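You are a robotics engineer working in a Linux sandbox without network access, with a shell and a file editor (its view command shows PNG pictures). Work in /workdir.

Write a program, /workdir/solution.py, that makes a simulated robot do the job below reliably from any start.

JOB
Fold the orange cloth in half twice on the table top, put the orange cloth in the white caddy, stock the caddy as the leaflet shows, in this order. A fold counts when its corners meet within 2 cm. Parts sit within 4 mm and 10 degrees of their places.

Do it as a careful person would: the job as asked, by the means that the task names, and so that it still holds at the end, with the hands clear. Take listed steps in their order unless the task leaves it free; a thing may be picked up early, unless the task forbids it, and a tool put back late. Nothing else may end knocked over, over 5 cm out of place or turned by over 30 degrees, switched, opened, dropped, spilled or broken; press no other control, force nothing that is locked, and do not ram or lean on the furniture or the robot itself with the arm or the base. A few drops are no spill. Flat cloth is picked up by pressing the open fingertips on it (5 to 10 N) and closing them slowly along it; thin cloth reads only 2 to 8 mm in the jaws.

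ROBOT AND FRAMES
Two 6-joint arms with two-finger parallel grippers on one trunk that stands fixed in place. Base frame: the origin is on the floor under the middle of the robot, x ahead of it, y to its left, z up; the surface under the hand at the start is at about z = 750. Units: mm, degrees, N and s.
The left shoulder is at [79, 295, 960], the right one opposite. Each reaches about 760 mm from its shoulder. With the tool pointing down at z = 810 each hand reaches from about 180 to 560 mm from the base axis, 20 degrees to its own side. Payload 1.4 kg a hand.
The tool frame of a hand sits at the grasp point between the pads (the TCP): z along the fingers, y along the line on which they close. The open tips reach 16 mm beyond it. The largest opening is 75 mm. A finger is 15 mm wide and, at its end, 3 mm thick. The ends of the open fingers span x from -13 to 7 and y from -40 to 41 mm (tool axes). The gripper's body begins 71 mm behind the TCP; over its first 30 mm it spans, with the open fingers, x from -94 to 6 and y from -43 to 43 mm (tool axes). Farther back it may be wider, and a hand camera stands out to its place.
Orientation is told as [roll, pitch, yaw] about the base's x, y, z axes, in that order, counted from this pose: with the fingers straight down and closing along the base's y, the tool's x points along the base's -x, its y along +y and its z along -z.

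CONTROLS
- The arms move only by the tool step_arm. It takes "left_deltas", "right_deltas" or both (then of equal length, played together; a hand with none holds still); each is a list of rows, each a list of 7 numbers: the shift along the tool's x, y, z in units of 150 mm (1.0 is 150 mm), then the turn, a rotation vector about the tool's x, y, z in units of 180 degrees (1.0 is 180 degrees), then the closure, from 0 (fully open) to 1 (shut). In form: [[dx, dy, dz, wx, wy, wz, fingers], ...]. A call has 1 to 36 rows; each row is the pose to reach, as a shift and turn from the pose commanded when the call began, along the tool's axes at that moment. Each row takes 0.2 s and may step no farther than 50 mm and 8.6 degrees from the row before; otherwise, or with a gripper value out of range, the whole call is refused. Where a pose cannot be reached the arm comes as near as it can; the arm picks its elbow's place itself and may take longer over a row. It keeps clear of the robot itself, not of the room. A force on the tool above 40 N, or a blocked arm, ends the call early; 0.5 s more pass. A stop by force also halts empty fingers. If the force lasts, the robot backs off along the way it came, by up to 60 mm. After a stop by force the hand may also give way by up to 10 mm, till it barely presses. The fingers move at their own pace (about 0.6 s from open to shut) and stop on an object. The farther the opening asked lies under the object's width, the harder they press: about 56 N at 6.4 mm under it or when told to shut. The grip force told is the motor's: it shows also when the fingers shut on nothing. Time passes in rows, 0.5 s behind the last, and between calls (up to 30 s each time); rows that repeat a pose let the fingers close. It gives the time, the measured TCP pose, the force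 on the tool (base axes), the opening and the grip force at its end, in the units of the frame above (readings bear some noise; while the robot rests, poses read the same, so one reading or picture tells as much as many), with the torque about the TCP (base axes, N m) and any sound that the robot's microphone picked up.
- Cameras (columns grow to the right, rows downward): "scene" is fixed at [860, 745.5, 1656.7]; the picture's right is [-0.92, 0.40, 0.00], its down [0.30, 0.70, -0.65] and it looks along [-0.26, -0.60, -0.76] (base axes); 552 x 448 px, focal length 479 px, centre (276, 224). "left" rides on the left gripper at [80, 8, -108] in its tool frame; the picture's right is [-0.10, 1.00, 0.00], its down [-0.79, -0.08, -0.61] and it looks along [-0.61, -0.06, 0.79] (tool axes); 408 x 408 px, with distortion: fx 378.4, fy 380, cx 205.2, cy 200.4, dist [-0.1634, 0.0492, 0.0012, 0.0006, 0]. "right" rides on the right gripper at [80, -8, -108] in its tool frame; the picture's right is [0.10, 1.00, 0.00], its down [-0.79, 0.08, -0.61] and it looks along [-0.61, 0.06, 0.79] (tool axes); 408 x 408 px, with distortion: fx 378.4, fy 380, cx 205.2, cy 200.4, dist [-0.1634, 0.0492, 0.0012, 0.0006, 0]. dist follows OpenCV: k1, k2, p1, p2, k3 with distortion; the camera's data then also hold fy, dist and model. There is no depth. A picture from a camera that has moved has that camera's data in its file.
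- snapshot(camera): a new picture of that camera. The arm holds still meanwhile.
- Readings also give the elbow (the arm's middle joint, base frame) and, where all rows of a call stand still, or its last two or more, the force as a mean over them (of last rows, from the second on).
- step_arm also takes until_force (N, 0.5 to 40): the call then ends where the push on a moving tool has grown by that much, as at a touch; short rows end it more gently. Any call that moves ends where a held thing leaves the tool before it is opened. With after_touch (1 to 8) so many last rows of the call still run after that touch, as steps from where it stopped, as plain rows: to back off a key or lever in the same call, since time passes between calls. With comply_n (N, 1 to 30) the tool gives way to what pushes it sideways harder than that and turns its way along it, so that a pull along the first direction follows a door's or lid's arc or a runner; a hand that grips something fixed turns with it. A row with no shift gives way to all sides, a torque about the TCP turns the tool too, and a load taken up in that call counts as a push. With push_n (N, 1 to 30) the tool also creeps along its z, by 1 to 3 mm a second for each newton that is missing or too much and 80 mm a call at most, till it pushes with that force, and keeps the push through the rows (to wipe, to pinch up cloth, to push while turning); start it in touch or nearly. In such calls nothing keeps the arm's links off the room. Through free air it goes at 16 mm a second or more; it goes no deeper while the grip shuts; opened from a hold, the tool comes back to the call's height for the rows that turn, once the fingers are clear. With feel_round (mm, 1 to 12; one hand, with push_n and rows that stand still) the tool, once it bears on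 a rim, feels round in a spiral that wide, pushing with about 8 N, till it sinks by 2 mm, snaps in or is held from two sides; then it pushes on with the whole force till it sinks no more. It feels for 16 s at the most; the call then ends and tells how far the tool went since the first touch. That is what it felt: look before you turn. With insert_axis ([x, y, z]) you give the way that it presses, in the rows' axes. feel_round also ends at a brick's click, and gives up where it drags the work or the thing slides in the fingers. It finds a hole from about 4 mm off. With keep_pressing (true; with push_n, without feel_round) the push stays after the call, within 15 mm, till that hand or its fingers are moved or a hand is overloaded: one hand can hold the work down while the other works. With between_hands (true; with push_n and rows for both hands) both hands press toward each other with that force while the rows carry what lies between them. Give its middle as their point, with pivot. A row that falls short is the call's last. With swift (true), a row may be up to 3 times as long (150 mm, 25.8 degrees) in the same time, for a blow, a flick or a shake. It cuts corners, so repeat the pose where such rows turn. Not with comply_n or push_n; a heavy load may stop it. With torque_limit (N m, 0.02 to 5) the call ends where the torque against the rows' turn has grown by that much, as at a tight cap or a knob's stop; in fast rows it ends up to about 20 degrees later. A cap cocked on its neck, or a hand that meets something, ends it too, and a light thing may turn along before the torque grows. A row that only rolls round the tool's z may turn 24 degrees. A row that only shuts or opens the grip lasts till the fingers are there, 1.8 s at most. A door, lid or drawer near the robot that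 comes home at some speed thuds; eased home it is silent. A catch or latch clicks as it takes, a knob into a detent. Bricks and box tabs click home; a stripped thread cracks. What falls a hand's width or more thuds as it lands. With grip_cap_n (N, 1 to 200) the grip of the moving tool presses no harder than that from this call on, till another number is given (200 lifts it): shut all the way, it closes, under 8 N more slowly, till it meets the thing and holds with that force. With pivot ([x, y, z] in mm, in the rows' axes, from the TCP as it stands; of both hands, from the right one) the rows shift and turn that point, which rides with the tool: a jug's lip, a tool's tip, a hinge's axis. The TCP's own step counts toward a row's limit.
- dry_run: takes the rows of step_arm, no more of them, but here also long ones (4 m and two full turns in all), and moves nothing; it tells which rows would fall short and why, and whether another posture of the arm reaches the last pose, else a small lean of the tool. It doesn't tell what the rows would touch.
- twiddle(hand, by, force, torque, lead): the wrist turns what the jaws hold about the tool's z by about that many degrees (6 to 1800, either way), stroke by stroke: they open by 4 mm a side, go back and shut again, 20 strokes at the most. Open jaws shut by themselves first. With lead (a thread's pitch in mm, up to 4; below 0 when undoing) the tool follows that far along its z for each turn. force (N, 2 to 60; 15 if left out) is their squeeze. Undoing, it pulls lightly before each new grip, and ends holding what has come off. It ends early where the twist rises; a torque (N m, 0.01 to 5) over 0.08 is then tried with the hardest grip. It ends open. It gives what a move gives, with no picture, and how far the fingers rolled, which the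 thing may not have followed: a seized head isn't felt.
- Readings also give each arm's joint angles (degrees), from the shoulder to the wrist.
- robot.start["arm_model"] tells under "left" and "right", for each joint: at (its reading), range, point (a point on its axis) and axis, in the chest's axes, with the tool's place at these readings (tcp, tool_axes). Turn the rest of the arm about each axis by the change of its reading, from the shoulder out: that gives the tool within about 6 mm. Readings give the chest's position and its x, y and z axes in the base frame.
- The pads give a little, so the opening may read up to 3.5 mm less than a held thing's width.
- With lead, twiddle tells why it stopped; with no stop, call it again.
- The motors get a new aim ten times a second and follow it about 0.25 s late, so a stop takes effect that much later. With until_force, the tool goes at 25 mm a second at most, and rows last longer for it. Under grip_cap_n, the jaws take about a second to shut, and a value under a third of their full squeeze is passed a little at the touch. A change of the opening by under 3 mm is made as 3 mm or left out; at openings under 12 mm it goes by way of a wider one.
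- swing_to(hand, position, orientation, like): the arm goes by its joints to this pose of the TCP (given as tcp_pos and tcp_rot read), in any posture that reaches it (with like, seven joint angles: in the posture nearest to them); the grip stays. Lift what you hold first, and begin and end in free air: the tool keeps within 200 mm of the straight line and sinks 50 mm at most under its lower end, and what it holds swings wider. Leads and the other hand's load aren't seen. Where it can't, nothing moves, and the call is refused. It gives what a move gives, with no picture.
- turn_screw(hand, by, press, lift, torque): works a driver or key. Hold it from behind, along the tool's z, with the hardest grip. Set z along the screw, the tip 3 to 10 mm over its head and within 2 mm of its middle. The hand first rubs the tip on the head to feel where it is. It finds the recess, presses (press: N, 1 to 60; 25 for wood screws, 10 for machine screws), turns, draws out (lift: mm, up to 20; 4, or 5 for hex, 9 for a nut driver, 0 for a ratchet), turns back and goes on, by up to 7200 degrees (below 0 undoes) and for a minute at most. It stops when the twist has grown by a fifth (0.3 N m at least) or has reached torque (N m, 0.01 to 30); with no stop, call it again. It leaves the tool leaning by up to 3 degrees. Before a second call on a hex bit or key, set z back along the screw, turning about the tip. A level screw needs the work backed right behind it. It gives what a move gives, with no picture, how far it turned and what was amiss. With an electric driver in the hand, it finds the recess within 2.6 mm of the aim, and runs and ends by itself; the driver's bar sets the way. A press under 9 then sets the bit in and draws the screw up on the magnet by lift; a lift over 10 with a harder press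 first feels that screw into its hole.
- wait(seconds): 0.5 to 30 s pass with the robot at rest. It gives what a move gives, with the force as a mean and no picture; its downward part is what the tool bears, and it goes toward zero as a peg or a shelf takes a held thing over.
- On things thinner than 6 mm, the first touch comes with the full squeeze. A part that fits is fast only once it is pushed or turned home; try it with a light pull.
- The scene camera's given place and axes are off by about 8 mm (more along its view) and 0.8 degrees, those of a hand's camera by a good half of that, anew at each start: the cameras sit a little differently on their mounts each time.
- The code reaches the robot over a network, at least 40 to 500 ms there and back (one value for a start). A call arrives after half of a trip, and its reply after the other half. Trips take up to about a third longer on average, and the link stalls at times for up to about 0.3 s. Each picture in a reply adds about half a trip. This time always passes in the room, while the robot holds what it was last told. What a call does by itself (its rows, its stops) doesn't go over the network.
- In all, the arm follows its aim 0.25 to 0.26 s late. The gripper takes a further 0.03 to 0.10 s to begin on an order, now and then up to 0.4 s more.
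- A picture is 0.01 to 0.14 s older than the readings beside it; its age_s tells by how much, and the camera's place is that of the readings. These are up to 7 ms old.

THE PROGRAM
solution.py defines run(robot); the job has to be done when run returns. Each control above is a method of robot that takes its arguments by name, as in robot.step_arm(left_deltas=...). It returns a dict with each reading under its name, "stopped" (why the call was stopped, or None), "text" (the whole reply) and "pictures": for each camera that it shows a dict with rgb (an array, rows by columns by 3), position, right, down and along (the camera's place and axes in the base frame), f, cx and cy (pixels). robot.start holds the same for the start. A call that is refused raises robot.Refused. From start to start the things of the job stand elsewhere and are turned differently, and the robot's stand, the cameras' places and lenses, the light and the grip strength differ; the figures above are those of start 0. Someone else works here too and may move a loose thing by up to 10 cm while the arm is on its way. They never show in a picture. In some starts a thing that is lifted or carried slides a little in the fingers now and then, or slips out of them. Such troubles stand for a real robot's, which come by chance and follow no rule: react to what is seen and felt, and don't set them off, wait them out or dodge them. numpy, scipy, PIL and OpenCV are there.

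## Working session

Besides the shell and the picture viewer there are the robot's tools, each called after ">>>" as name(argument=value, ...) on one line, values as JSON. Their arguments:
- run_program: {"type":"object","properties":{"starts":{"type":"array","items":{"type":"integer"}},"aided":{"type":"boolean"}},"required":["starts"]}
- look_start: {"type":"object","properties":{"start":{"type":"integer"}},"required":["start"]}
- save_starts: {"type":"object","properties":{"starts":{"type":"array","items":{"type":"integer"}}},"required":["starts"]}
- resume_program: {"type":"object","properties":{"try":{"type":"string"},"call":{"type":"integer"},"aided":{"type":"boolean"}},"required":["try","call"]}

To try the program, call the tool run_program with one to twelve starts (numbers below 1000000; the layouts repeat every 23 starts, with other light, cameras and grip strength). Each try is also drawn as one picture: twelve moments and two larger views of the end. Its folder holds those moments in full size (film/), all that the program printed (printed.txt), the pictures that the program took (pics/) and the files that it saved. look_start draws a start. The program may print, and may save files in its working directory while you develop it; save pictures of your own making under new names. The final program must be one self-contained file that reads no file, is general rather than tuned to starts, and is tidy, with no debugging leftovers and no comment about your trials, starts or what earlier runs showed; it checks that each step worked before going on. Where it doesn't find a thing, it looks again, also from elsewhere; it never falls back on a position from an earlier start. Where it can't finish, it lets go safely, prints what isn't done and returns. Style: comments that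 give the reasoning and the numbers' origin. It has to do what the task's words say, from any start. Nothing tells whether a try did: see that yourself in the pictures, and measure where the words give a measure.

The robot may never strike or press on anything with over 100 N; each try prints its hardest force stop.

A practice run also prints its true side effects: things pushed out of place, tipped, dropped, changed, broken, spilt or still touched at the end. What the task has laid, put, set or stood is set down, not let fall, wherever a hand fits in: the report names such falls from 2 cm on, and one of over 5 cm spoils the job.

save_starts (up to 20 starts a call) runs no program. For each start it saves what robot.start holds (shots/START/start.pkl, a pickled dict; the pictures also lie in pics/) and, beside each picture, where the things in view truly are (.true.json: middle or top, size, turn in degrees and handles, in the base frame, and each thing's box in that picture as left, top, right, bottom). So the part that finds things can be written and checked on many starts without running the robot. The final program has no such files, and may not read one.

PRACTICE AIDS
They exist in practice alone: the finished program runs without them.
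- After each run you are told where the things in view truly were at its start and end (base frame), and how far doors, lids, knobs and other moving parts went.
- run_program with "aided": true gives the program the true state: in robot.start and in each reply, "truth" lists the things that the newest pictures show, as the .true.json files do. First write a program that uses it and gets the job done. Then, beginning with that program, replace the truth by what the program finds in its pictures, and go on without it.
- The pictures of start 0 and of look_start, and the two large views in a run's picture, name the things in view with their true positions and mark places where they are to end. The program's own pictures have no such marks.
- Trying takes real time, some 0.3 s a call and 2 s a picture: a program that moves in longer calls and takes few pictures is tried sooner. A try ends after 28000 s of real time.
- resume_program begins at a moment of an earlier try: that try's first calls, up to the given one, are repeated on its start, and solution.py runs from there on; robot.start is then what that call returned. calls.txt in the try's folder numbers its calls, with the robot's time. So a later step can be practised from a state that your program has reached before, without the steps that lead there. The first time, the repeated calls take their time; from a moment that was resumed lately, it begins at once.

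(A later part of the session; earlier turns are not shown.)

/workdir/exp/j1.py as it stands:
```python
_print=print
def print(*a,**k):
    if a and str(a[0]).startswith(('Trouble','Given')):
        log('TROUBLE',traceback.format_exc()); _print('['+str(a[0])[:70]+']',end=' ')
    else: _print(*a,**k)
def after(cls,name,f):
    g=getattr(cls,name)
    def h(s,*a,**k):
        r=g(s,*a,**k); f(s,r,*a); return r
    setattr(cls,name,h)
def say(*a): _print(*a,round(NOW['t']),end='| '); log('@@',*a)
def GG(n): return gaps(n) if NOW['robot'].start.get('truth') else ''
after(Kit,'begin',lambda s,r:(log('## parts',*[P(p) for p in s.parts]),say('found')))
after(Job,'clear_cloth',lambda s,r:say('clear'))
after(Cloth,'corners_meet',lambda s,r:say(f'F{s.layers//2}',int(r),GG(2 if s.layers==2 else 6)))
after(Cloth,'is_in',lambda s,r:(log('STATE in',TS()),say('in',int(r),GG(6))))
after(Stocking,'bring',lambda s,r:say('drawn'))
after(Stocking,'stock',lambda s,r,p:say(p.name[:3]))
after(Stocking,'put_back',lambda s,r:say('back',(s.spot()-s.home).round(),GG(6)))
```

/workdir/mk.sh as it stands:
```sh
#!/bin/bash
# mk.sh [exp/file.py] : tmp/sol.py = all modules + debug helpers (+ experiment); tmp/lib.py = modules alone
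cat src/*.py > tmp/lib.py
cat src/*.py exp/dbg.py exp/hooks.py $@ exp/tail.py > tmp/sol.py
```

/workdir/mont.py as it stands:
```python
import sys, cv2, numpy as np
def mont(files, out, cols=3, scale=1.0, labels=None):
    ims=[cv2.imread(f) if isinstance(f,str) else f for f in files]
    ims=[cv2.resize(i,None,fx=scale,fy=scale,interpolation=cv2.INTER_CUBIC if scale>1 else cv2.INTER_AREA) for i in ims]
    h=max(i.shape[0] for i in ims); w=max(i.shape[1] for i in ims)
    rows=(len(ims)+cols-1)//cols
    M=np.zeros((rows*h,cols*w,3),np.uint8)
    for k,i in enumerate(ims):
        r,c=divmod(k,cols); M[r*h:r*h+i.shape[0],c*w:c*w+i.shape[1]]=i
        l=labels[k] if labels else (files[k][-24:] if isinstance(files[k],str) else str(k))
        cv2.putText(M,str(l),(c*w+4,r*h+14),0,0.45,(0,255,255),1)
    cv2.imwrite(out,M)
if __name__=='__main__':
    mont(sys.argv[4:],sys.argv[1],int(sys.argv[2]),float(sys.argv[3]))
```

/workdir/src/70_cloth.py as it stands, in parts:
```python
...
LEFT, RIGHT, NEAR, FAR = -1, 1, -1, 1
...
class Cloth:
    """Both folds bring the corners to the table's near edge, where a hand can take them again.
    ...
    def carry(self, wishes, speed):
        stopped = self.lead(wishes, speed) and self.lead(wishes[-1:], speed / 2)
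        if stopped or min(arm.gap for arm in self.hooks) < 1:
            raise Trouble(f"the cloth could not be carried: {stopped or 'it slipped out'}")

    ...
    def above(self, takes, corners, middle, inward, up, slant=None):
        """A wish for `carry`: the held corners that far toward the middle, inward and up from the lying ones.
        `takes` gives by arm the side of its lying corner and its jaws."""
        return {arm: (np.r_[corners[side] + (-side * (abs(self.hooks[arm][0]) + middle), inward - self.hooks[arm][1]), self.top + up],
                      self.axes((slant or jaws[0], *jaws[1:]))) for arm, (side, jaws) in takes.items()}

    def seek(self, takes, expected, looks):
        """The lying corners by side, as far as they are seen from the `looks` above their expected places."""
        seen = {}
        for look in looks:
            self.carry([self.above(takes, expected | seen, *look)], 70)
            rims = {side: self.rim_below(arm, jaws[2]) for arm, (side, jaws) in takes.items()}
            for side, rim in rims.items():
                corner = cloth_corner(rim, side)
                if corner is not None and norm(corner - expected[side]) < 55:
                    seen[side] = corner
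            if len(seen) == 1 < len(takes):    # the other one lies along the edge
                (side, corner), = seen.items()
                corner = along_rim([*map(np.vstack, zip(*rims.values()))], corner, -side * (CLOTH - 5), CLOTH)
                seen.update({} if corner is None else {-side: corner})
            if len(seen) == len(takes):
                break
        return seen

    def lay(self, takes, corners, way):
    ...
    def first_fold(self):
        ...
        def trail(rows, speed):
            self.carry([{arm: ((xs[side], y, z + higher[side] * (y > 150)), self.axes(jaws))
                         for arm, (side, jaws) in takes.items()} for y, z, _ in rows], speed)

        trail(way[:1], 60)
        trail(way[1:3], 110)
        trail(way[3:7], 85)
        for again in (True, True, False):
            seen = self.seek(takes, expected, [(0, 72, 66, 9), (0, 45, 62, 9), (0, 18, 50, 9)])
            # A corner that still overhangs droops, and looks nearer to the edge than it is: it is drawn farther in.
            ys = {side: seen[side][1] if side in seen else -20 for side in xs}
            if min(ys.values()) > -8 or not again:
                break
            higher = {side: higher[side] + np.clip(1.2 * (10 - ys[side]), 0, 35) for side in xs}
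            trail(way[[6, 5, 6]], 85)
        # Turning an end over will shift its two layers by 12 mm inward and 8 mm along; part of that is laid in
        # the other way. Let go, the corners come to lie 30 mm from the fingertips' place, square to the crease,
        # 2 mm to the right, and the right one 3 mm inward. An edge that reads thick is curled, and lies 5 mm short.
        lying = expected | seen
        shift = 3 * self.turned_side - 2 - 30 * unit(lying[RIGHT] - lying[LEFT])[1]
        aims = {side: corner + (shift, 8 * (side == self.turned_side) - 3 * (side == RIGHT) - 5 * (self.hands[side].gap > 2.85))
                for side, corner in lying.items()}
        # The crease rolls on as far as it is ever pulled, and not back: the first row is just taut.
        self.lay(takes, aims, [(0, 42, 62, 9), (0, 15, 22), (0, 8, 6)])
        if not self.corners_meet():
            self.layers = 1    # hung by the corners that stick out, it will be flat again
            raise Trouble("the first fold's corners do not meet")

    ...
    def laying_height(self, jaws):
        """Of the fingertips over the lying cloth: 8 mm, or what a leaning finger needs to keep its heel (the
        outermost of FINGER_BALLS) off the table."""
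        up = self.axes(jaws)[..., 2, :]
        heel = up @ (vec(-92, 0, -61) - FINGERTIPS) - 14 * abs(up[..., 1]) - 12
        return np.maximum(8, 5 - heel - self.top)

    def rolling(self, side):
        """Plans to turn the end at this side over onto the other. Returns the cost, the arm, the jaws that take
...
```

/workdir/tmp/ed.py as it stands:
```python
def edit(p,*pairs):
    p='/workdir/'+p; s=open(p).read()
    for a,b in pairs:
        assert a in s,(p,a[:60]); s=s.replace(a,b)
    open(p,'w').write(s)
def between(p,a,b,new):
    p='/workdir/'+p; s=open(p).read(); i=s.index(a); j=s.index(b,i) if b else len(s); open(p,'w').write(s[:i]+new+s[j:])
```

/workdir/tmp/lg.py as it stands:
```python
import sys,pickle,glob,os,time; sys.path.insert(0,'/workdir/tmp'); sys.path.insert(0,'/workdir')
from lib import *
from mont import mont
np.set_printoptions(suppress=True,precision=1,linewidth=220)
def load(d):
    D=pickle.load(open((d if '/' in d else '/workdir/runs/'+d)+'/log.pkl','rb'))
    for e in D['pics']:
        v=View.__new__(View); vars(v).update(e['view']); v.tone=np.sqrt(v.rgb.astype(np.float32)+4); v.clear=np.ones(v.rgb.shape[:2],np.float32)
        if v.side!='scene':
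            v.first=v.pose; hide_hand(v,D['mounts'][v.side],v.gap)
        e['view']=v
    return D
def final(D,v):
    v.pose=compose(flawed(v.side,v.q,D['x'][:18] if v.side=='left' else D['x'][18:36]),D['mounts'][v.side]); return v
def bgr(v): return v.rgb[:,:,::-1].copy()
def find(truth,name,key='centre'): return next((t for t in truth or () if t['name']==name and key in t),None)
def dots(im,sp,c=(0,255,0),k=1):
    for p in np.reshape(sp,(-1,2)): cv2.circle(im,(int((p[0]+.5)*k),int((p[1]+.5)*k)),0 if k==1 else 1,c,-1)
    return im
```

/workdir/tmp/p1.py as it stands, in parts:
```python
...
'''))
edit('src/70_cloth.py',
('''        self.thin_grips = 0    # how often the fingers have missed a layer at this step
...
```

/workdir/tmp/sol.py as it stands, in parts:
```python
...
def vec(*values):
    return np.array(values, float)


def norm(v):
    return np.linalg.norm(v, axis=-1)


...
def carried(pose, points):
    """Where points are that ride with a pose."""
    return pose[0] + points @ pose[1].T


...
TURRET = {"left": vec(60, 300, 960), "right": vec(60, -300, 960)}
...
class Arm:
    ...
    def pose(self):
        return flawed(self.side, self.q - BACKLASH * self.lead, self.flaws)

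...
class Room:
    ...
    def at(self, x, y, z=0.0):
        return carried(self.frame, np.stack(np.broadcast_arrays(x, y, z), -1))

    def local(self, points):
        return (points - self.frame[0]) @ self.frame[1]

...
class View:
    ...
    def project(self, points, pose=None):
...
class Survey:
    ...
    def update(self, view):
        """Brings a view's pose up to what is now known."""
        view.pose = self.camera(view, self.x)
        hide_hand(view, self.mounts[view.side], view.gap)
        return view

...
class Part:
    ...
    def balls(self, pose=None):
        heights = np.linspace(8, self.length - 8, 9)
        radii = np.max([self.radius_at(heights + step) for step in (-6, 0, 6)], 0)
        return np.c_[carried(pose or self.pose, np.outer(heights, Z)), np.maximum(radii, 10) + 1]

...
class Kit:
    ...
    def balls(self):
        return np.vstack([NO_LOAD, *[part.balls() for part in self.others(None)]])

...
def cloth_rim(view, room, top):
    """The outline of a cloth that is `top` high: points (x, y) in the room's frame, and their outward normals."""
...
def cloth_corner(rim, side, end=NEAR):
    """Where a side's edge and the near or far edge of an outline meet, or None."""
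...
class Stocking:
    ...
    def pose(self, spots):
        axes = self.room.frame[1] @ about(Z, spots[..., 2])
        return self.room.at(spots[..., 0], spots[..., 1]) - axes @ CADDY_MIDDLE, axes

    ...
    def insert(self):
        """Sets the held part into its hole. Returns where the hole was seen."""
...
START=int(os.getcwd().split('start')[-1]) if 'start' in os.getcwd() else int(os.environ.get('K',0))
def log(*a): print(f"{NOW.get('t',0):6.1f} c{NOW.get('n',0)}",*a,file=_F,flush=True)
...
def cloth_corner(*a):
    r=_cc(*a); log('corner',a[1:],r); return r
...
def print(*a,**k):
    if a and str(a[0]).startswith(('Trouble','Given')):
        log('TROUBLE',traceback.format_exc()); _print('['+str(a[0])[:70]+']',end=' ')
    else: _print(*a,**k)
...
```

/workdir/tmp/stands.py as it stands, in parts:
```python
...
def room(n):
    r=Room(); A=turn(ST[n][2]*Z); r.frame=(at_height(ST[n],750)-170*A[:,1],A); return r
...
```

View /workdir/tmp/a.png

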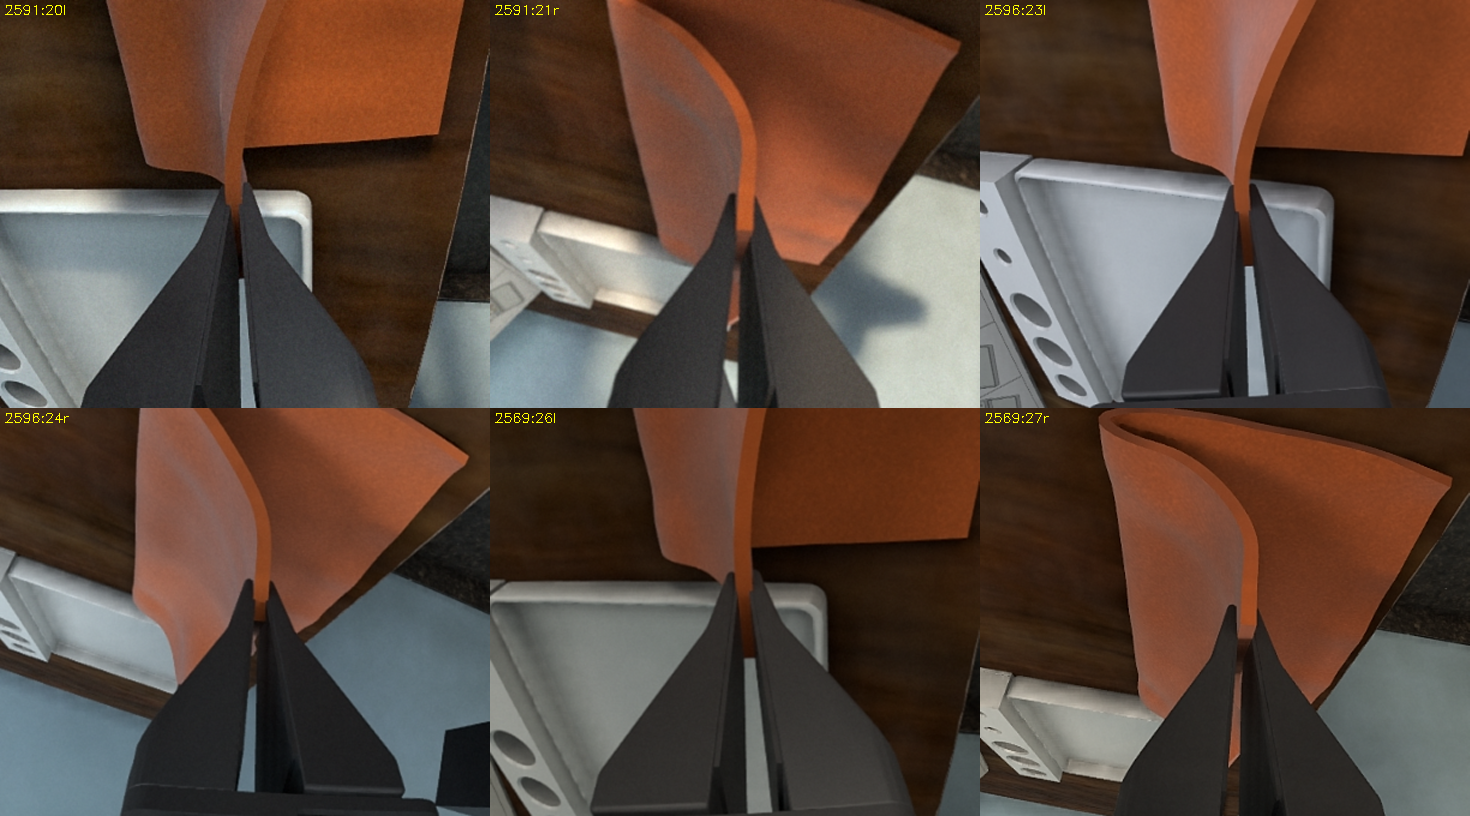

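```bash
cd /workdir; sed -n 1,150p src/30_view.py
```

```text
# ------------------------------------------------------------------ pictures

def pick(image, spots):
    """The image's values at fractional pixel places (..., 2); zero outside it."""
    flat = spots.reshape(-1, 2).astype(np.float32)
    sheet = np.vstack([flat, np.zeros((1000 - len(flat) % 1000, 2), np.float32)]).reshape(-1, 1000, 2)
    values = cv2.remap(image, sheet, None, cv2.INTER_LINEAR, borderMode=cv2.BORDER_CONSTANT)
    return values.reshape(-1, *image.shape[2:])[:len(flat)].reshape(spots.shape[:-1] + image.shape[2:])


def slopes(image, blur):
    smooth = cv2.GaussianBlur(image, (0, 0), blur)
    return cv2.Sobel(smooth, -1, 1, 0) / 8, cv2.Sobel(smooth, -1, 0, 1) / 8


class View:
    """A picture, its lens and the pose of its camera (axes: right, down, along)."""

    def __init__(self, picture):
        self.rgb = np.asarray(picture["rgb"])
        # The root makes edges in dark and in bright parts count alike.
        self.tone = np.sqrt(self.rgb.astype(np.float32) + 4)
        self.size = vec(*self.rgb.shape[1::-1])
        self.focal = vec(picture["f"], picture.get("fy", picture["f"]))
        self.centre = vec(picture["cx"], picture["cy"])
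        self.dist = vec(*picture.get("dist", np.zeros(5)))
        self.pose = vec(*picture["position"]), np.array([picture[k] for k in ("right", "down", "along")], float).T
        self.clear = np.ones(self.rgb.shape[:2], np.float32)    # 0 where the hand is in the way

    def project(self, points, pose=None):
        place, axes = pose or self.pose
        p = (points - place) @ axes
        x, y = np.moveaxis(p[..., :2] / np.maximum(p[..., 2:], 1e-3), -1, 0)
        x, y = np.clip(x, -1.2, 1.2), np.clip(y, -1.2, 1.2)      # the lens model holds only near the picture
        k1, k2, p1, p2 = self.dist[:4]
        r2 = x * x + y * y
        gain = 1 + k1 * r2 + k2 * r2 * r2
        return np.stack([x * gain + 2 * p1 * x * y + p2 * (r2 + 2 * x * x),
                         y * gain + p1 * (r2 + 2 * y * y) + 2 * p2 * x * y], -1) * self.focal + self.centre

    def rays(self, spots):
        ideal = (np.asarray(spots, float).reshape(-1, 1, 2) - self.centre) / self.focal
        flat = cv2.undistortPoints(ideal, np.eye(3), self.dist)[:, 0]
        return unit(np.c_[flat, np.ones(len(flat))] @ self.pose[1].T)

    def on_level(self, spots, z):
        rays = self.rays(spots)
        return self.pose[0] + rays * ((z - self.pose[0][2]) / np.minimum(rays[:, 2], -0.02))[:, None]

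    def shows(self, spots):
        return pick(self.clear, spots) > 0.99

    def without(self, balls):
        """This view with the balls (x, y, z, radius) marked as being in the way."""
        view = copy.copy(self)
        view.clear = self.clear.copy()
        depths = (balls[:, :3] - self.pose[0]) @ self.pose[1][:, 2]
        for spot, depth, radius in zip(self.project(balls[:, :3]), depths, balls[:, 3]):
            if depth > radius:
                cv2.circle(view.clear, spot.round().astype(int).tolist(), int(self.focal[0] * radius / depth) + 3, 0, -1)
        return view

    def across(self, points, tangents, pose=None):
        """Where edge points lie in the picture, and the unit steps across their edges there."""
        spots = self.project(points, pose)
        along = unit(self.project(points + 0.1 * tangents, pose) - spots)
        return spots, np.c_[along[:, 1], -along[:, 0]]

    def edges(self, image, spots, steps, reach, strength):
        """The strongest edge within `reach` pixels of each spot, and a weight from 0 to 1 for it.
        `strength` rates the image's slope along the step; 1 stands for a clear edge."""
        offsets = np.arange(-reach - 0.5, reach + 0.51, 0.25)
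        profile = pick(image, spots[:, None] + steps[:, None] * offsets[:, None])
        rating = strength(profile[:, 4:] - profile[:, :-4])
        best = rating.argmax(1)
        found = spots + steps * offsets[best + 2][:, None]
        inside = (best > 0) & (best < rating.shape[1] - 1) & self.shows(found - 2 * steps) & self.shows(found + 2 * steps)
        return found, np.clip(rating.max(1), 0, 1) * inside


def robust_fit(misses, x, scale, prior=None, rounds=4):
    """Gauss-Newton with Cauchy weights. Returns x, the last misses and the information matrix."""
    for _ in range(rounds):
        miss, slope = jacobian(misses, x)
        weight = 1 / (1 + (miss / scale) ** 2)
        information = slope.T @ (slope * weight[:, None]) + 1e-6 * np.eye(len(x))
        pull = slope.T @ (weight * miss)
        if prior is not None:
            middle, spread = prior
            information, pull = information + np.diag(spread ** -2.0), pull + (x - middle) * spread ** -2.0
        x = x - np.linalg.solve(information, pull)
    return x, misses(x), information


# One finger's outline as the hand camera sees it, in tool axes; y counts outward from its pad.
FINGER_OUTLINE = vec((13, 17, -50), (9.5, 6, -14), (7, 2.7, 16), (7, 0, 16), (-4, 0, 16), (-18, 0, 0),
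                     (-29.5, 0, -18), (-40.3, 0, -35))


def finger_outlines(gap):
    return [(FINGER_OUTLINE + gap / 2 * Y) * vec(1, side, 1) for side in (-1, 1)]


def stated_mount(robot, side):
    """The camera's pose in the tool frame as the robot states it."""
    tool_pose = vec(*robot.start[side + "_tcp_pos"]), from_rpy(robot.start[side + "_tcp_rot"])
    place, axes = relative(tool_pose, View(robot.start["pictures"][side]).pose)
    return place, Rotation.from_matrix(axes).as_matrix()


def true_mount(views, mount):
    """The camera's pose in the tool frame, from the outline of the open fingers in its pictures."""
    points, tangents = [], []
    for outline in finger_outlines(FULL_GAP):
        for a, b, n, first in zip(outline[:-1], outline[1:], (8, 10, 1, 4, 5, 5, 5), (0.4, 0, 0, 0, 0, 0, 0)):
            points.append(a + (first + (1 - first) * (np.arange(n) + 0.5) / n)[:, None] * (b - a))
            tangents.append(np.tile(unit(b - a), (n, 1)))
    points, tangents = np.vstack(points), np.vstack(tangents)
    lens, axes = copy.copy(views[0]), mount[1]
    lens.clear = np.ones_like(lens.clear)
    steps = lens.across(points, tangents, mount)[1]
    # The mount may be off by 12 mm sideways and twice that along the view: try a grid first.
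    shifts = grid(range(-12, 13), range(-12, 13), range(-24, 25, 2)) @ axes.T
    tried = lens.project(points - shifts[:, None], mount)
    score = 0
    for view in views[:3]:
        du, dv = slopes(view.tone, 2.0)
        score += np.minimum(norm(pick(du, tried) * steps[:, :1] + pick(dv, tried) * steps[:, 1:]), 0.5).sum(1)
    x = np.r_[shifts[score.argmax()], 0, 0, 0]
    images = [cv2.GaussianBlur(view.tone, (0, 0), 0.9) for view in views]
    for reach in (4, 2.5, 2):
        spots, steps = lens.across(points, tangents, nudged(mount, x))
        found, weight = map(np.array, zip(*[lens.edges(image, spots, steps, reach, lambda d: norm(d) / 0.6)
                                            for image in images]))
        x = robust_fit(lambda x: (((lens.project(points, nudged(mount, x)) - found) * steps).sum(-1) * weight).ravel(),
                       x, 0.7, (np.zeros(6), np.r_[[20] * 3, [0.3 / np.sqrt(len(views))] * 3]))[0]
    return nudged(mount, x)


def hide_hand(view, mount, gap):
    """Marks the fingers and the gripper's body as not clear."""
    hidden = np.zeros(view.clear.shape, np.uint8)
    for outline, side in zip(finger_outlines(gap), (-1, 1)):
        ring = np.vstack([(13, side * (gap / 2 + 24), -66), outline, (-58, side * gap / 2, -62), (13, side * gap / 2, -66)])
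        ring = np.vstack([np.linspace(a, b, 5) for a, b in zip(ring[:-1], ring[1:])])
        cv2.fillPoly(hidden, [view.project(ring, mount).round().astype(np.int32)], 1)
    hidden[int(view.project(vec(8, 0, -60), mount)[1]) - 10:] = 1
    view.clear = 1 - cv2.dilate(hidden, np.ones((7, 7))).astype(np.float32)
```

```bash
cd /workdir; cat > tmp/g1.py <<'EOF'
import sys; sys.path.insert(0,'/workdir/tmp')
from lg import *
import re
class Rm(Room):
    def __init__(s,f): s.frame=f
ims=[]
for run,i,side in (('065_start2591',21,1),('065_start2596',23,-1),('064_start2569',26,-1)):
    D=load(run); e=D['pics'][i]; v=e['view']; room=Rm(e['frame']); camera=1
    a,b=v.project(carried(e['tool'],vec((0,16*camera,200),(0,16*camera,-20))))
    beside=(np.dstack(np.meshgrid(*map(np.arange,v.size)))-a)@vec(b[1]-a[1],a[0]-b[0])*camera>0
    v.clear=v.clear*beside
    rim=cloth_rim(v,room,6); print(run,len(rim[0]),cloth_corner(rim,side))
    tip=rim[0][(rim[0]@(side,-1)).argmax()]; print(tip,[( ((rim[1]@o>0.8)&(abs(norm(rim[0]-tip)-29)<25)).sum()) for o in ((0,-1),(side,0))])
    im=bgr(v); im[v.clear<1]//=2; dots(im,v.project(room.at(*rim[0].T,2))); ims.append(im)
    print([l for l in open(f'runs/{run}/log.txt') if '## check' in l and float(l.split()[0])<e['t']][-3:])
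mont(ims,'tmp/a.png',3,1.2,['']*3)
EOF
python tmp/g1.py
```

```text
065_start2591 283 [384.7  23. ]
[383.5  22.1] [np.int64(68), np.int64(65)]
['  42.4 c22 ## check brush 0.77 [541.2 211.7   6. ] [0.3 0.8 3. ] 6.0 0.0s\n', '  47.7 c24 ## check refill bottle 0.65 [431.   48.9  18. ] [1.1 1.  0. ] 0.0 0.1s\n', '  70.5 c37 ## check refill bottle 0.67 [514.3  98.4   6. ] [-2.5 -2.6  0. ] 6.0 0.1s\n']
065_start2596 166 None
[146.4  17.4] [np.int64(0), np.int64(97)]
['  76.0 c38 ## check refill bottle 0.65 [661.2  61.7   0. ] [ 2.9 -1.6  0. ] 0.0 0.1s\n', '  80.4 c40 ## check water bottle 0.65 [502.5  57.9   0. ] [6.8 3.5 0. ] 0.0 0.1s\n', '  98.4 c54 ## check water bottle 0.64 [521.8  96.2   6. ] [-2.3  0.5  0. ] 6.0 0.1s\n']
064_start2569 166 None
[151.7  14.5] [np.int64(9), np.int64(101)]
[' 110.8 c53 ## check refill bottle 0.77 [512.2 130.6   6. ] [-2.2 -0.4  0. ] 6.0 0.1s\n', ' 119.7 c56 ## check water bottle 0.59 [477.4  57.9   0. ] [-0.2  0.8 -4.5] 0.0 0.1s\n', ' 142.8 c69 ## check water bottle 0.54 [630.6 145.3   0. ] [-2.7  4.2  0. ] 0.0 0.1s\n']
```

```bash
cd /workdir/tmp; cat > p3.py <<'EOF'
from ed import edit
edit('src/30_view.py',
("""        depths = (balls[:, :3] - self.pose[0]) @ self.pose[1][:, 2]
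        for spot, depth, radius in zip(self.project(balls[:, :3]), depths, balls[:, 3]):
            if depth > radius:
""","""        places = (balls[:, :3] - self.pose[0]) @ self.pose[1]
        for spot, (*aside, depth), radius in zip(self.project(balls[:, :3]), places, balls[:, 3]):
            if depth > radius and np.hypot(*aside) - radius < 0.85 * depth:    # the slope to the picture's corners
"""))
edit('src/70_cloth.py',
("""        seen = {}
        for look in looks:
            self.carry([self.above(takes, expected | seen, *look)], 70)
""","""        seen, inferred = {}, {}
        for number, look in enumerate(looks):
            self.carry([self.above(takes, expected | inferred | seen, *look)], 70)
"""),
("""            if len(seen) == 1 < len(takes):    # the other one lies along the edge
""","""            if len(seen) == 1 < len(takes):    # the other one lies along the edge, which may bow by a centimetre
"""),
("""                seen.update({} if corner is None else {-side: corner})
            if len(seen) == len(takes):
                break
        return seen
""","""                inferred = inferred if corner is None else {-side: corner}
            if len(seen) == len(takes) or inferred and number > 0:
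                break
        return inferred | seen
"""),
("[(0, 72, 66, 9), (0, 45, 62, 9), (0, 18, 50, 9)]","[(0, 72, 66, 9), (0, 48, 62, 9), (0, 18, 50, 9)]"),
("8 * (side == self.turned_side) - 3","10 * (side == self.turned_side) - 3"))
EOF
python p3.py; cd ..; cat > exp/h9.py <<'EOF'
exec(open('/workdir/exp/h7.py').read().split('def cc')[0])
def ff(s):
    room=s.room; print('X',START,'turrets',room.local(TURRET['right']).round(),room.local(TURRET['left']).round())
    s.layers=2
    for side in (LEFT,RIGHT):
        for inset in (22,31,40):
            s.inset=inset; r=s.rolling(side); print('  ',side,inset,round(r[0],1),r[1].side,r[2],r[3],round(float(s.laying_height(r[3]))))
    raise KeyError
Cloth.first_fold=ff
EOF
./mk.sh exp/j1.py exp/h9.py; for k in 13 0 1 3 4 5 16 6; do python fake.py $k | grep -av "CRASH\|time"; done
```

```text
found 14| clear 42| X 13 turrets [ 910. -233.  210.] [ 310. -233.  210.]
   -1 22 29.9 left [40. 40.  1.] [ 40. -40.  -1.] 15
   -1 31 32.5 left [35. 40.  1.] [ 40. -40.  -1.] 15
   -1 40 32.6 left [35. 40.  1.] [ 40. -40.  -1.] 15
   1 22 40.0 left [ 30. -40.  -1.] [65. 40.  1.] 18
   1 31 49.1 left [ 30. -40.  -1.] [45. 40.  1.] 16
   1 40 51.4 left [ 30. -40.  -1.] [45. 40.  1.] 16
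found 13| clear 38| X 0 turrets [880. 112. 210.] [ 455. -312.  210.]
   -1 22 13.7 left [45. 10.  1.] [ 45. -10.  -1.] 8
   -1 31 13.8 left [45. 10.  1.] [ 45. -10.  -1.] 8
   -1 40 13.2 left [55. 10.  1.] [ 50. -10.  -1.] 8
   1 22 1.0 left [ 35. -10.  -1.] [70. 10.  1.] 8
   1 31 1.0 left [ 35. -10.  -1.] [70. 10.  1.] 8
   1 40 0.9 left [ 35. -20.  -1.] [70. 20.  1.] 8
found 14| clear 36| X 1 turrets [829.  62. 210.] [ 405. -362.  210.]
   -1 22 13.5 left [50. 10.  1.] [ 45. -10.  -1.] 8
   -1 31 12.7 left [55. 10.  1.] [ 50. -10.  -1.] 8
   -1 40 14.0 left [45. 20.  1.] [ 45. -20.  -1.] 8
   1 22 0.6 left [ 40. -10.  -1.] [70. 10.  1.] 8
   1 31 0.6 left [ 40. -10.  -1.] [70. 10.  1.] 8
   1 40 0.7 left [ 40. -10.  -1.] [70. 10.  1.] 8
found 12| clear 12| X 3 turrets [779.  12. 210.] [ 355. -413.  210.]
   -1 22 13.3 left [45. 10.  1.] [ 45. -10.  -1.] 8
   -1 31 10.5 left [50. 10.  1.] [ 50. -10.  -1.] 8
   -1 40 11.9 left [55. 10.  1.] [ 50. -10.  -1.] 8
   1 22 0.6 left [ 40. -10.  -1.] [70. 10.  1.] 8
   1 31 0.7 left [ 40. -10.  -1.] [70. 10.  1.] 8
   1 40 0.7 left [ 40. -10.  -1.] [70. 10.  1.] 8
found 13| clear 67| X 4 turrets [780.  62. 210.] [ 356. -362.  210.]
   -1 22 457.7 left [45. 10.  1.] [ 30. -10.  -1.] 8
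   -1 31 249.7 left [45. 10.  1.] [ 30. -10.  -1.] 8
   -1 40 148.1 left [55. 10.  1.] [ 30. -10.  -1.] 8
   1 22 133.4 left [ 30. -10.  -1.] [65. 10.  1.] 8
   1 31 12.2 left [ 30. -10.  -1.] [60. 10.  1.] 8
   1 40 20.4 left [ 30. -10.  -1.] [60. 10.  1.] 8
found 12| clear 66| X 5 turrets [930. 111. 210.] [ 506. -313.  210.]
   -1 22 9.1 left [45. 10.  1.] [ 50. -10.  -1.] 8
   -1 31 9.1 left [45. 10.  1.] [ 50. -10.  -1.] 8
   -1 40 9.2 left [45. 10.  1.] [ 50. -10.  -1.] 8
   1 22 1.1 left [ 40. -10.  -1.] [70. 10.  1.] 8
   1 31 1.2 left [ 40. -10.  -1.] [70. 10.  1.] 8
   1 40 1.4 left [ 40. -10.  -1.] [70. 10.  1.] 8
found 15| clear 70| X 16 turrets [730.  12. 210.] [ 305. -413.  210.]
   -1 22 451.4 left [40. 10.  1.] [ 30. -10.  -1.] 8
   -1 31 284.9 left [40. 10.  1.] [ 35. -10.  -1.] 8
   -1 40 125.5 left [40. 10.  1.] [ 40. -10.  -1.] 8
   1 22 132.4 left [ 30. -10.  -1.] [65. 10.  1.] 8
   1 31 9.0 left [ 30. -10.  -1.] [60. 10.  1.] 8
   1 40 10.4 left [ 30. -10.  -1.] [60. 10.  1.] 8
found 14| clear 41| X 6 turrets [ 510. -283.  210.] [ -90. -283.  210.]
   -1 22 19.4 right [45. 20.  1.] [ 40. -20.  -1.] 8
   -1 31 18.3 right [45. 20.  1.] [ 45. -20.  -1.] 8
   -1 40 16.2 right [45. 20.  1.] [ 45. -20.  -1.] 8
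   1 22 10.2 right [ 35. -10.  -1.] [50. 10.  1.] 8
   1 31 10.1 right [ 35. -20.  -1.] [50. 20.  1.] 8
   1 40 9.9 right [ 35. -20.  -1.] [50. 20.  1.] 8
```

```bash
cd /workdir; cat exp/nostock.py; ./mk.sh exp/j1.py exp/nostock.py; cp tmp/sol.py solution.py; python fake.py 13 | sed 's/\[[0-9, ]*\]//g'
```

```text
Job.stock=lambda s:None
found 14| clear 42| s 2.7 2.7 s 5.4 s 10.8 in 0  276| Not done: spray in its hole, refill bottle in its hole, water bottle in its hole, funnel in its hole, brush in its hole
13 time 281 cpu 11.1
```

>>> run_program(starts=[2612,2619,2620,2635,2643], aided=true)

```text
start 2612: the program ran to its end; ended at 912 s after 394 calls; force stops 0; side effects: none; picture: runs/066_start2612/film.png
truly, at the start (base frame, mm): orange cloth middle [431.0, 324.0, 754.0], its own corners [[313.0, 452.0, 754.0], [304.0, 204.0, 753.0], [550.0, 210.0, 753.0], [554.0, 426.0, 753.0]], 97% lying open; white caddy top [463.0, 610.0, 754.0], turned -90.0 degrees; sealed blue spray middle [443.0, 43.0, 814.0], turned -4.0 degrees; small refill bottle middle [372.0, 26.0, 800.0], turned 86.0 degrees; small water bottle middle [452.0, 207.0, 771.0], turned 172.0 degrees; orange funnel middle [518.0, 102.0, 787.0], turned -4.0 degrees; neck brush middle [512.0, 36.0, 812.0], turned -4.0 degrees; small funnel middle [625.0, 365.0, 784.0], turned 0.0 degrees; white caddy middle [491.0, 610.0, 768.0], turned -90.0 degrees; sponge middle [630.0, 240.0, 766.0]; kit board middle [451.0, 79.0, 769.0], turned -94.0 degrees
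truly, at the end (base frame, mm): orange cloth middle [371.0, 338.0, 754.0], its own corners [[279.0, 477.0, 748.0], [277.0, 235.0, 717.0], [440.0, 198.0, 757.0], [378.0, 434.0, 753.0]], 73% lying open; white caddy top [463.0, 610.0, 754.0], turned -90.0 degrees; sealed blue spray middle [443.0, 43.0, 814.0], turned -4.0 degrees; small refill bottle middle [372.0, 26.0, 800.0], turned 86.0 degrees; small water bottle middle [343.0, -54.0, 794.0], turned 4.0 degrees; orange funnel middle [518.0, 102.0, 787.0], turned -4.0 degrees; neck brush middle [512.0, 36.0, 812.0], turned -4.0 degrees; white caddy middle [491.0, 610.0, 768.0], turned -90.0 degrees
truly, parts that move: black spray button slides from 0 (shut) to 6 (open) mm: -0 at the start, -0 to -0 on the way, -0 at the end
found 52| clear 84| s 56.6 73.3 s 2.9 4.4 F1 0 [98, 156] 451| [Trouble: the first fold's corners do not meet] [Trouble: the cloth could not be slid to the table's edge] [Trouble: the cloth could not be slid to the table's edge] [Given up: the cloth could not be slid to the table's edge] Not done: first fold, second fold, cloth in the caddy, spray in its hole, refill bottle in its hole, water bottle in its hole, funnel in its hole, brush in its hole

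start 2619: the program ran to its end; ended at 422 s after 172 calls; force stops 0; side effects: none; picture: runs/066_start2619/film.png
truly, at the start (base frame, mm): orange cloth middle [432.0, 321.0, 754.0], its own corners [[313.0, 448.0, 754.0], [306.0, 200.0, 753.0], [552.0, 209.0, 753.0], [554.0, 424.0, 753.0]], 98% lying open; white caddy top [463.0, 610.0, 754.0], turned -90.0 degrees; sealed blue spray middle [426.0, 20.0, 814.0], turned -103.0 degrees; small refill bottle middle [407.0, 204.0, 771.0], turned -168.0 degrees; small water bottle middle [345.0, 113.0, 800.0], turned 118.0 degrees; orange funnel middle [495.0, 113.0, 787.0], turned 9.0 degrees; neck brush middle [505.0, 48.0, 812.0], turned 9.0 degrees; kit board middle [435.0, 75.0, 769.0], turned -81.0 degrees; small funnel middle [625.0, 365.0, 784.0], turned 0.0 degrees; sponge middle [630.0, 240.0, 766.0]
truly, at the end (base frame, mm): orange cloth middle [449.0, 606.0, 770.0], its own corners [[405.0, 658.0, 762.0], [395.0, 668.0, 763.0], [395.0, 671.0, 768.0], [390.0, 659.0, 757.0]], 25% lying open; white caddy top [463.0, 610.0, 754.0], turned -90.0 degrees; sealed blue spray middle [435.0, -23.0, 804.0], turned -107.0 degrees; small refill bottle middle [341.0, -31.0, 794.0], turned 133.0 degrees; small water bottle middle [439.0, -71.0, 794.0], turned 119.0 degrees; orange funnel middle [495.0, 113.0, 787.0], turned 9.0 degrees; neck brush middle [505.0, 48.0, 812.0], turned 9.0 degrees; white caddy middle [491.0, 610.0, 768.0], turned -90.0 degrees
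truly, parts that move: black spray button slides from 0 (shut) to 6 (open) mm: -0 at the start, -0 to -0 on the way, -0 at the end; bottle carton lid turns from 0 (shut) to 150 (open) degrees: -0 at the start, -0 to -0 on the way, -0 at the end
found 59| [Trouble: the left hand was stopped on its way: stopped in row 15 (left] [Trouble: no hand can take the lying refill bottle] clear 165| s 2.5 2.6 F1 1 [7, 11] 272| s 4.5 F2 1 [4, 9, 13, 12, 16, 9] 358| s 8.2 in 1 [15, 3, 14, 13, 16, 10] 420| Not done: spray in its hole, refill bottle in its hole, water bottle in its hole, funnel in its hole, brush in its hole

start 2620: the program ran to its end; ended at 425 s after 165 calls; force stops 0; side effects: none; picture: runs/066_start2620/film.png
truly, at the start (base frame, mm): orange cloth middle [438.0, 331.0, 754.0], its own corners [[331.0, 468.0, 754.0], [302.0, 222.0, 753.0], [547.0, 208.0, 753.0], [569.0, 423.0, 753.0]], 98% lying open; table top top [750.0, 552.0, 750.0], turned 0.0 degrees; white caddy top [463.0, 610.0, 754.0], turned -90.0 degrees; sealed blue spray middle [409.0, 36.0, 814.0], turned -172.0 degrees; small refill bottle middle [349.0, -34.0, 768.0], turned -6.0 degrees; small water bottle middle [334.0, 119.0, 800.0], turned 136.0 degrees; orange funnel middle [409.0, 130.0, 787.0], turned -18.0 degrees; neck brush middle [480.0, 51.0, 812.0], turned -1.0 degrees; kit board middle [415.0, 90.0, 769.0], turned -91.0 degrees
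truly, at the end (base frame, mm): orange cloth middle [451.0, 615.0, 769.0], its own corners [[398.0, 666.0, 762.0], [393.0, 676.0, 760.0], [406.0, 677.0, 771.0], [399.0, 668.0, 757.0]], 26% lying open; table top top [750.0, 552.0, 750.0], turned 0.0 degrees; white caddy top [463.0, 610.0, 754.0], turned -90.0 degrees; sealed blue spray middle [409.0, 36.0, 814.0], turned -172.0 degrees; small refill bottle middle [349.0, -34.0, 768.0], turned -6.0 degrees; small water bottle middle [441.0, -54.0, 794.0], turned 136.0 degrees; orange funnel middle [409.0, 130.0, 787.0], turned -18.0 degrees; neck brush middle [480.0, 51.0, 812.0], turned -1.0 degrees; white caddy middle [491.0, 610.0, 768.0], turned -90.0 degrees
truly, parts that move: bottle carton lid turns from 0 (shut) to 150 (open) degrees: -0 at the start, -0 to -0 on the way, -0 at the end
found 60| clear 98| s 2.9 4.2 F1 1 [4, 13] 223| s 5.7 F2 1 [4, 25, 10, 16, 20, 12] 356| s 8.5 in 1 [2, 13, 11, 11, 14, 10] 421| Not done: spray in its hole, refill bottle in its hole, water bottle in its hole, funnel in its hole, brush in its hole

start 2635: the program ran to its end; ended at 390 s after 173 calls; force stops 0; side effects: none; picture: runs/066_start2635/film.png
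truly, at the start (base frame, mm): orange cloth middle [431.0, 324.0, 754.0], its own corners [[313.0, 452.0, 754.0], [304.0, 204.0, 753.0], [550.0, 210.0, 753.0], [554.0, 426.0, 753.0]], 97% lying open; white caddy top [463.0, 610.0, 754.0], turned -90.0 degrees; sealed blue spray middle [443.0, 43.0, 814.0], turned -4.0 degrees; small refill bottle middle [372.0, 26.0, 800.0], turned 86.0 degrees; small water bottle middle [452.0, 207.0, 771.0], turned 172.0 degrees; orange funnel middle [518.0, 102.0, 787.0], turned -4.0 degrees; neck brush middle [512.0, 36.0, 812.0], turned -4.0 degrees; small funnel middle [625.0, 365.0, 784.0], turned 0.0 degrees; kit board middle [451.0, 79.0, 769.0], turned -94.0 degrees; sponge middle [630.0, 240.0, 766.0]; white caddy middle [491.0, 610.0, 768.0], turned -90.0 degrees
truly, at the end (base frame, mm): orange cloth middle [456.0, 611.0, 769.0], its own corners [[405.0, 666.0, 762.0], [391.0, 668.0, 764.0], [392.0, 664.0, 771.0], [406.0, 665.0, 757.0]], 26% lying open; white caddy top [463.0, 610.0, 754.0], turned -90.0 degrees; sealed blue spray middle [443.0, 43.0, 814.0], turned -4.0 degrees; small refill bottle middle [372.0, 26.0, 800.0], turned 86.0 degrees; small water bottle middle [402.0, 112.0, 800.0], turned 65.0 degrees; orange funnel middle [518.0, 102.0, 787.0], turned -4.0 degrees; neck brush middle [512.0, 36.0, 812.0], turned -4.0 degrees; white caddy middle [491.0, 610.0, 768.0], turned -90.0 degrees
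truly, parts that move: black spray button slides from 0 (shut) to 6 (open) mm: -0 at the start, -0 to -0 on the way, -0 at the end
found 57| clear 82| s 2.5 3.0 F1 1 [6, 2] 180| s 75.0 s 4.6 F2 1 [4, 9, 14, 8, 6, 17] 350| s 8.7 in 1 [1, 4, 14, 14, 13, 15] 388| Not done: spray in its hole, refill bottle in its hole, water bottle in its hole, funnel in its hole, brush in its hole

start 2643: the program ran to its end; ended at 364 s after 172 calls; force stops 0; side effects: none; picture: runs/066_start2643/film.png
truly, at the start (base frame, mm): orange cloth middle [438.0, 331.0, 754.0], its own corners [[331.0, 468.0, 754.0], [302.0, 222.0, 753.0], [547.0, 208.0, 753.0], [569.0, 423.0, 753.0]], 98% lying open; table top top [750.0, 552.0, 750.0], turned 0.0 degrees; white caddy top [463.0, 610.0, 754.0], turned -90.0 degrees; sealed blue spray middle [409.0, 36.0, 814.0], turned -172.0 degrees; small refill bottle middle [349.0, -34.0, 768.0], turned -6.0 degrees; small water bottle middle [334.0, 119.0, 800.0], turned 136.0 degrees; orange funnel middle [409.0, 130.0, 787.0], turned -18.0 degrees; neck brush middle [480.0, 51.0, 812.0], turned -1.0 degrees; white caddy middle [491.0, 610.0, 768.0], turned -90.0 degrees; small funnel middle [625.0, 365.0, 784.0], turned 0.0 degrees; sponge middle [630.0, 240.0, 766.0]
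truly, at the end (base frame, mm): orange cloth middle [451.0, 613.0, 769.0], its own corners [[400.0, 674.0, 762.0], [386.0, 675.0, 772.0], [407.0, 676.0, 773.0], [398.0, 666.0, 757.0]], 26% lying open; table top top [750.0, 552.0, 750.0], turned 0.0 degrees; white caddy top [463.0, 610.0, 754.0], turned -90.0 degrees; small water bottle middle [439.0, -53.0, 794.0], turned 85.0 degrees; orange funnel middle [409.0, 130.0, 787.0], turned -18.0 degrees; white caddy middle [491.0, 610.0, 768.0], turned -90.0 degrees
truly, parts that move: black spray button slides from 0 (shut) to 6 (open) mm: -0 at the start, -0 to -0 on the way, -0 at the end
found 51| clear 76| s 2.6 3.7 F1 1 [4, 13] 169| s 75.0 s 5.6 F2 1 [5, 37, 13, 22, 24, 16] 306| s 8.7 in 1 [8, 21, 14, 13, 7, 15] 361| Not done: spray in its hole, refill bottle in its hole, water bottle in its hole, funnel in its hole, brush in its hole
```

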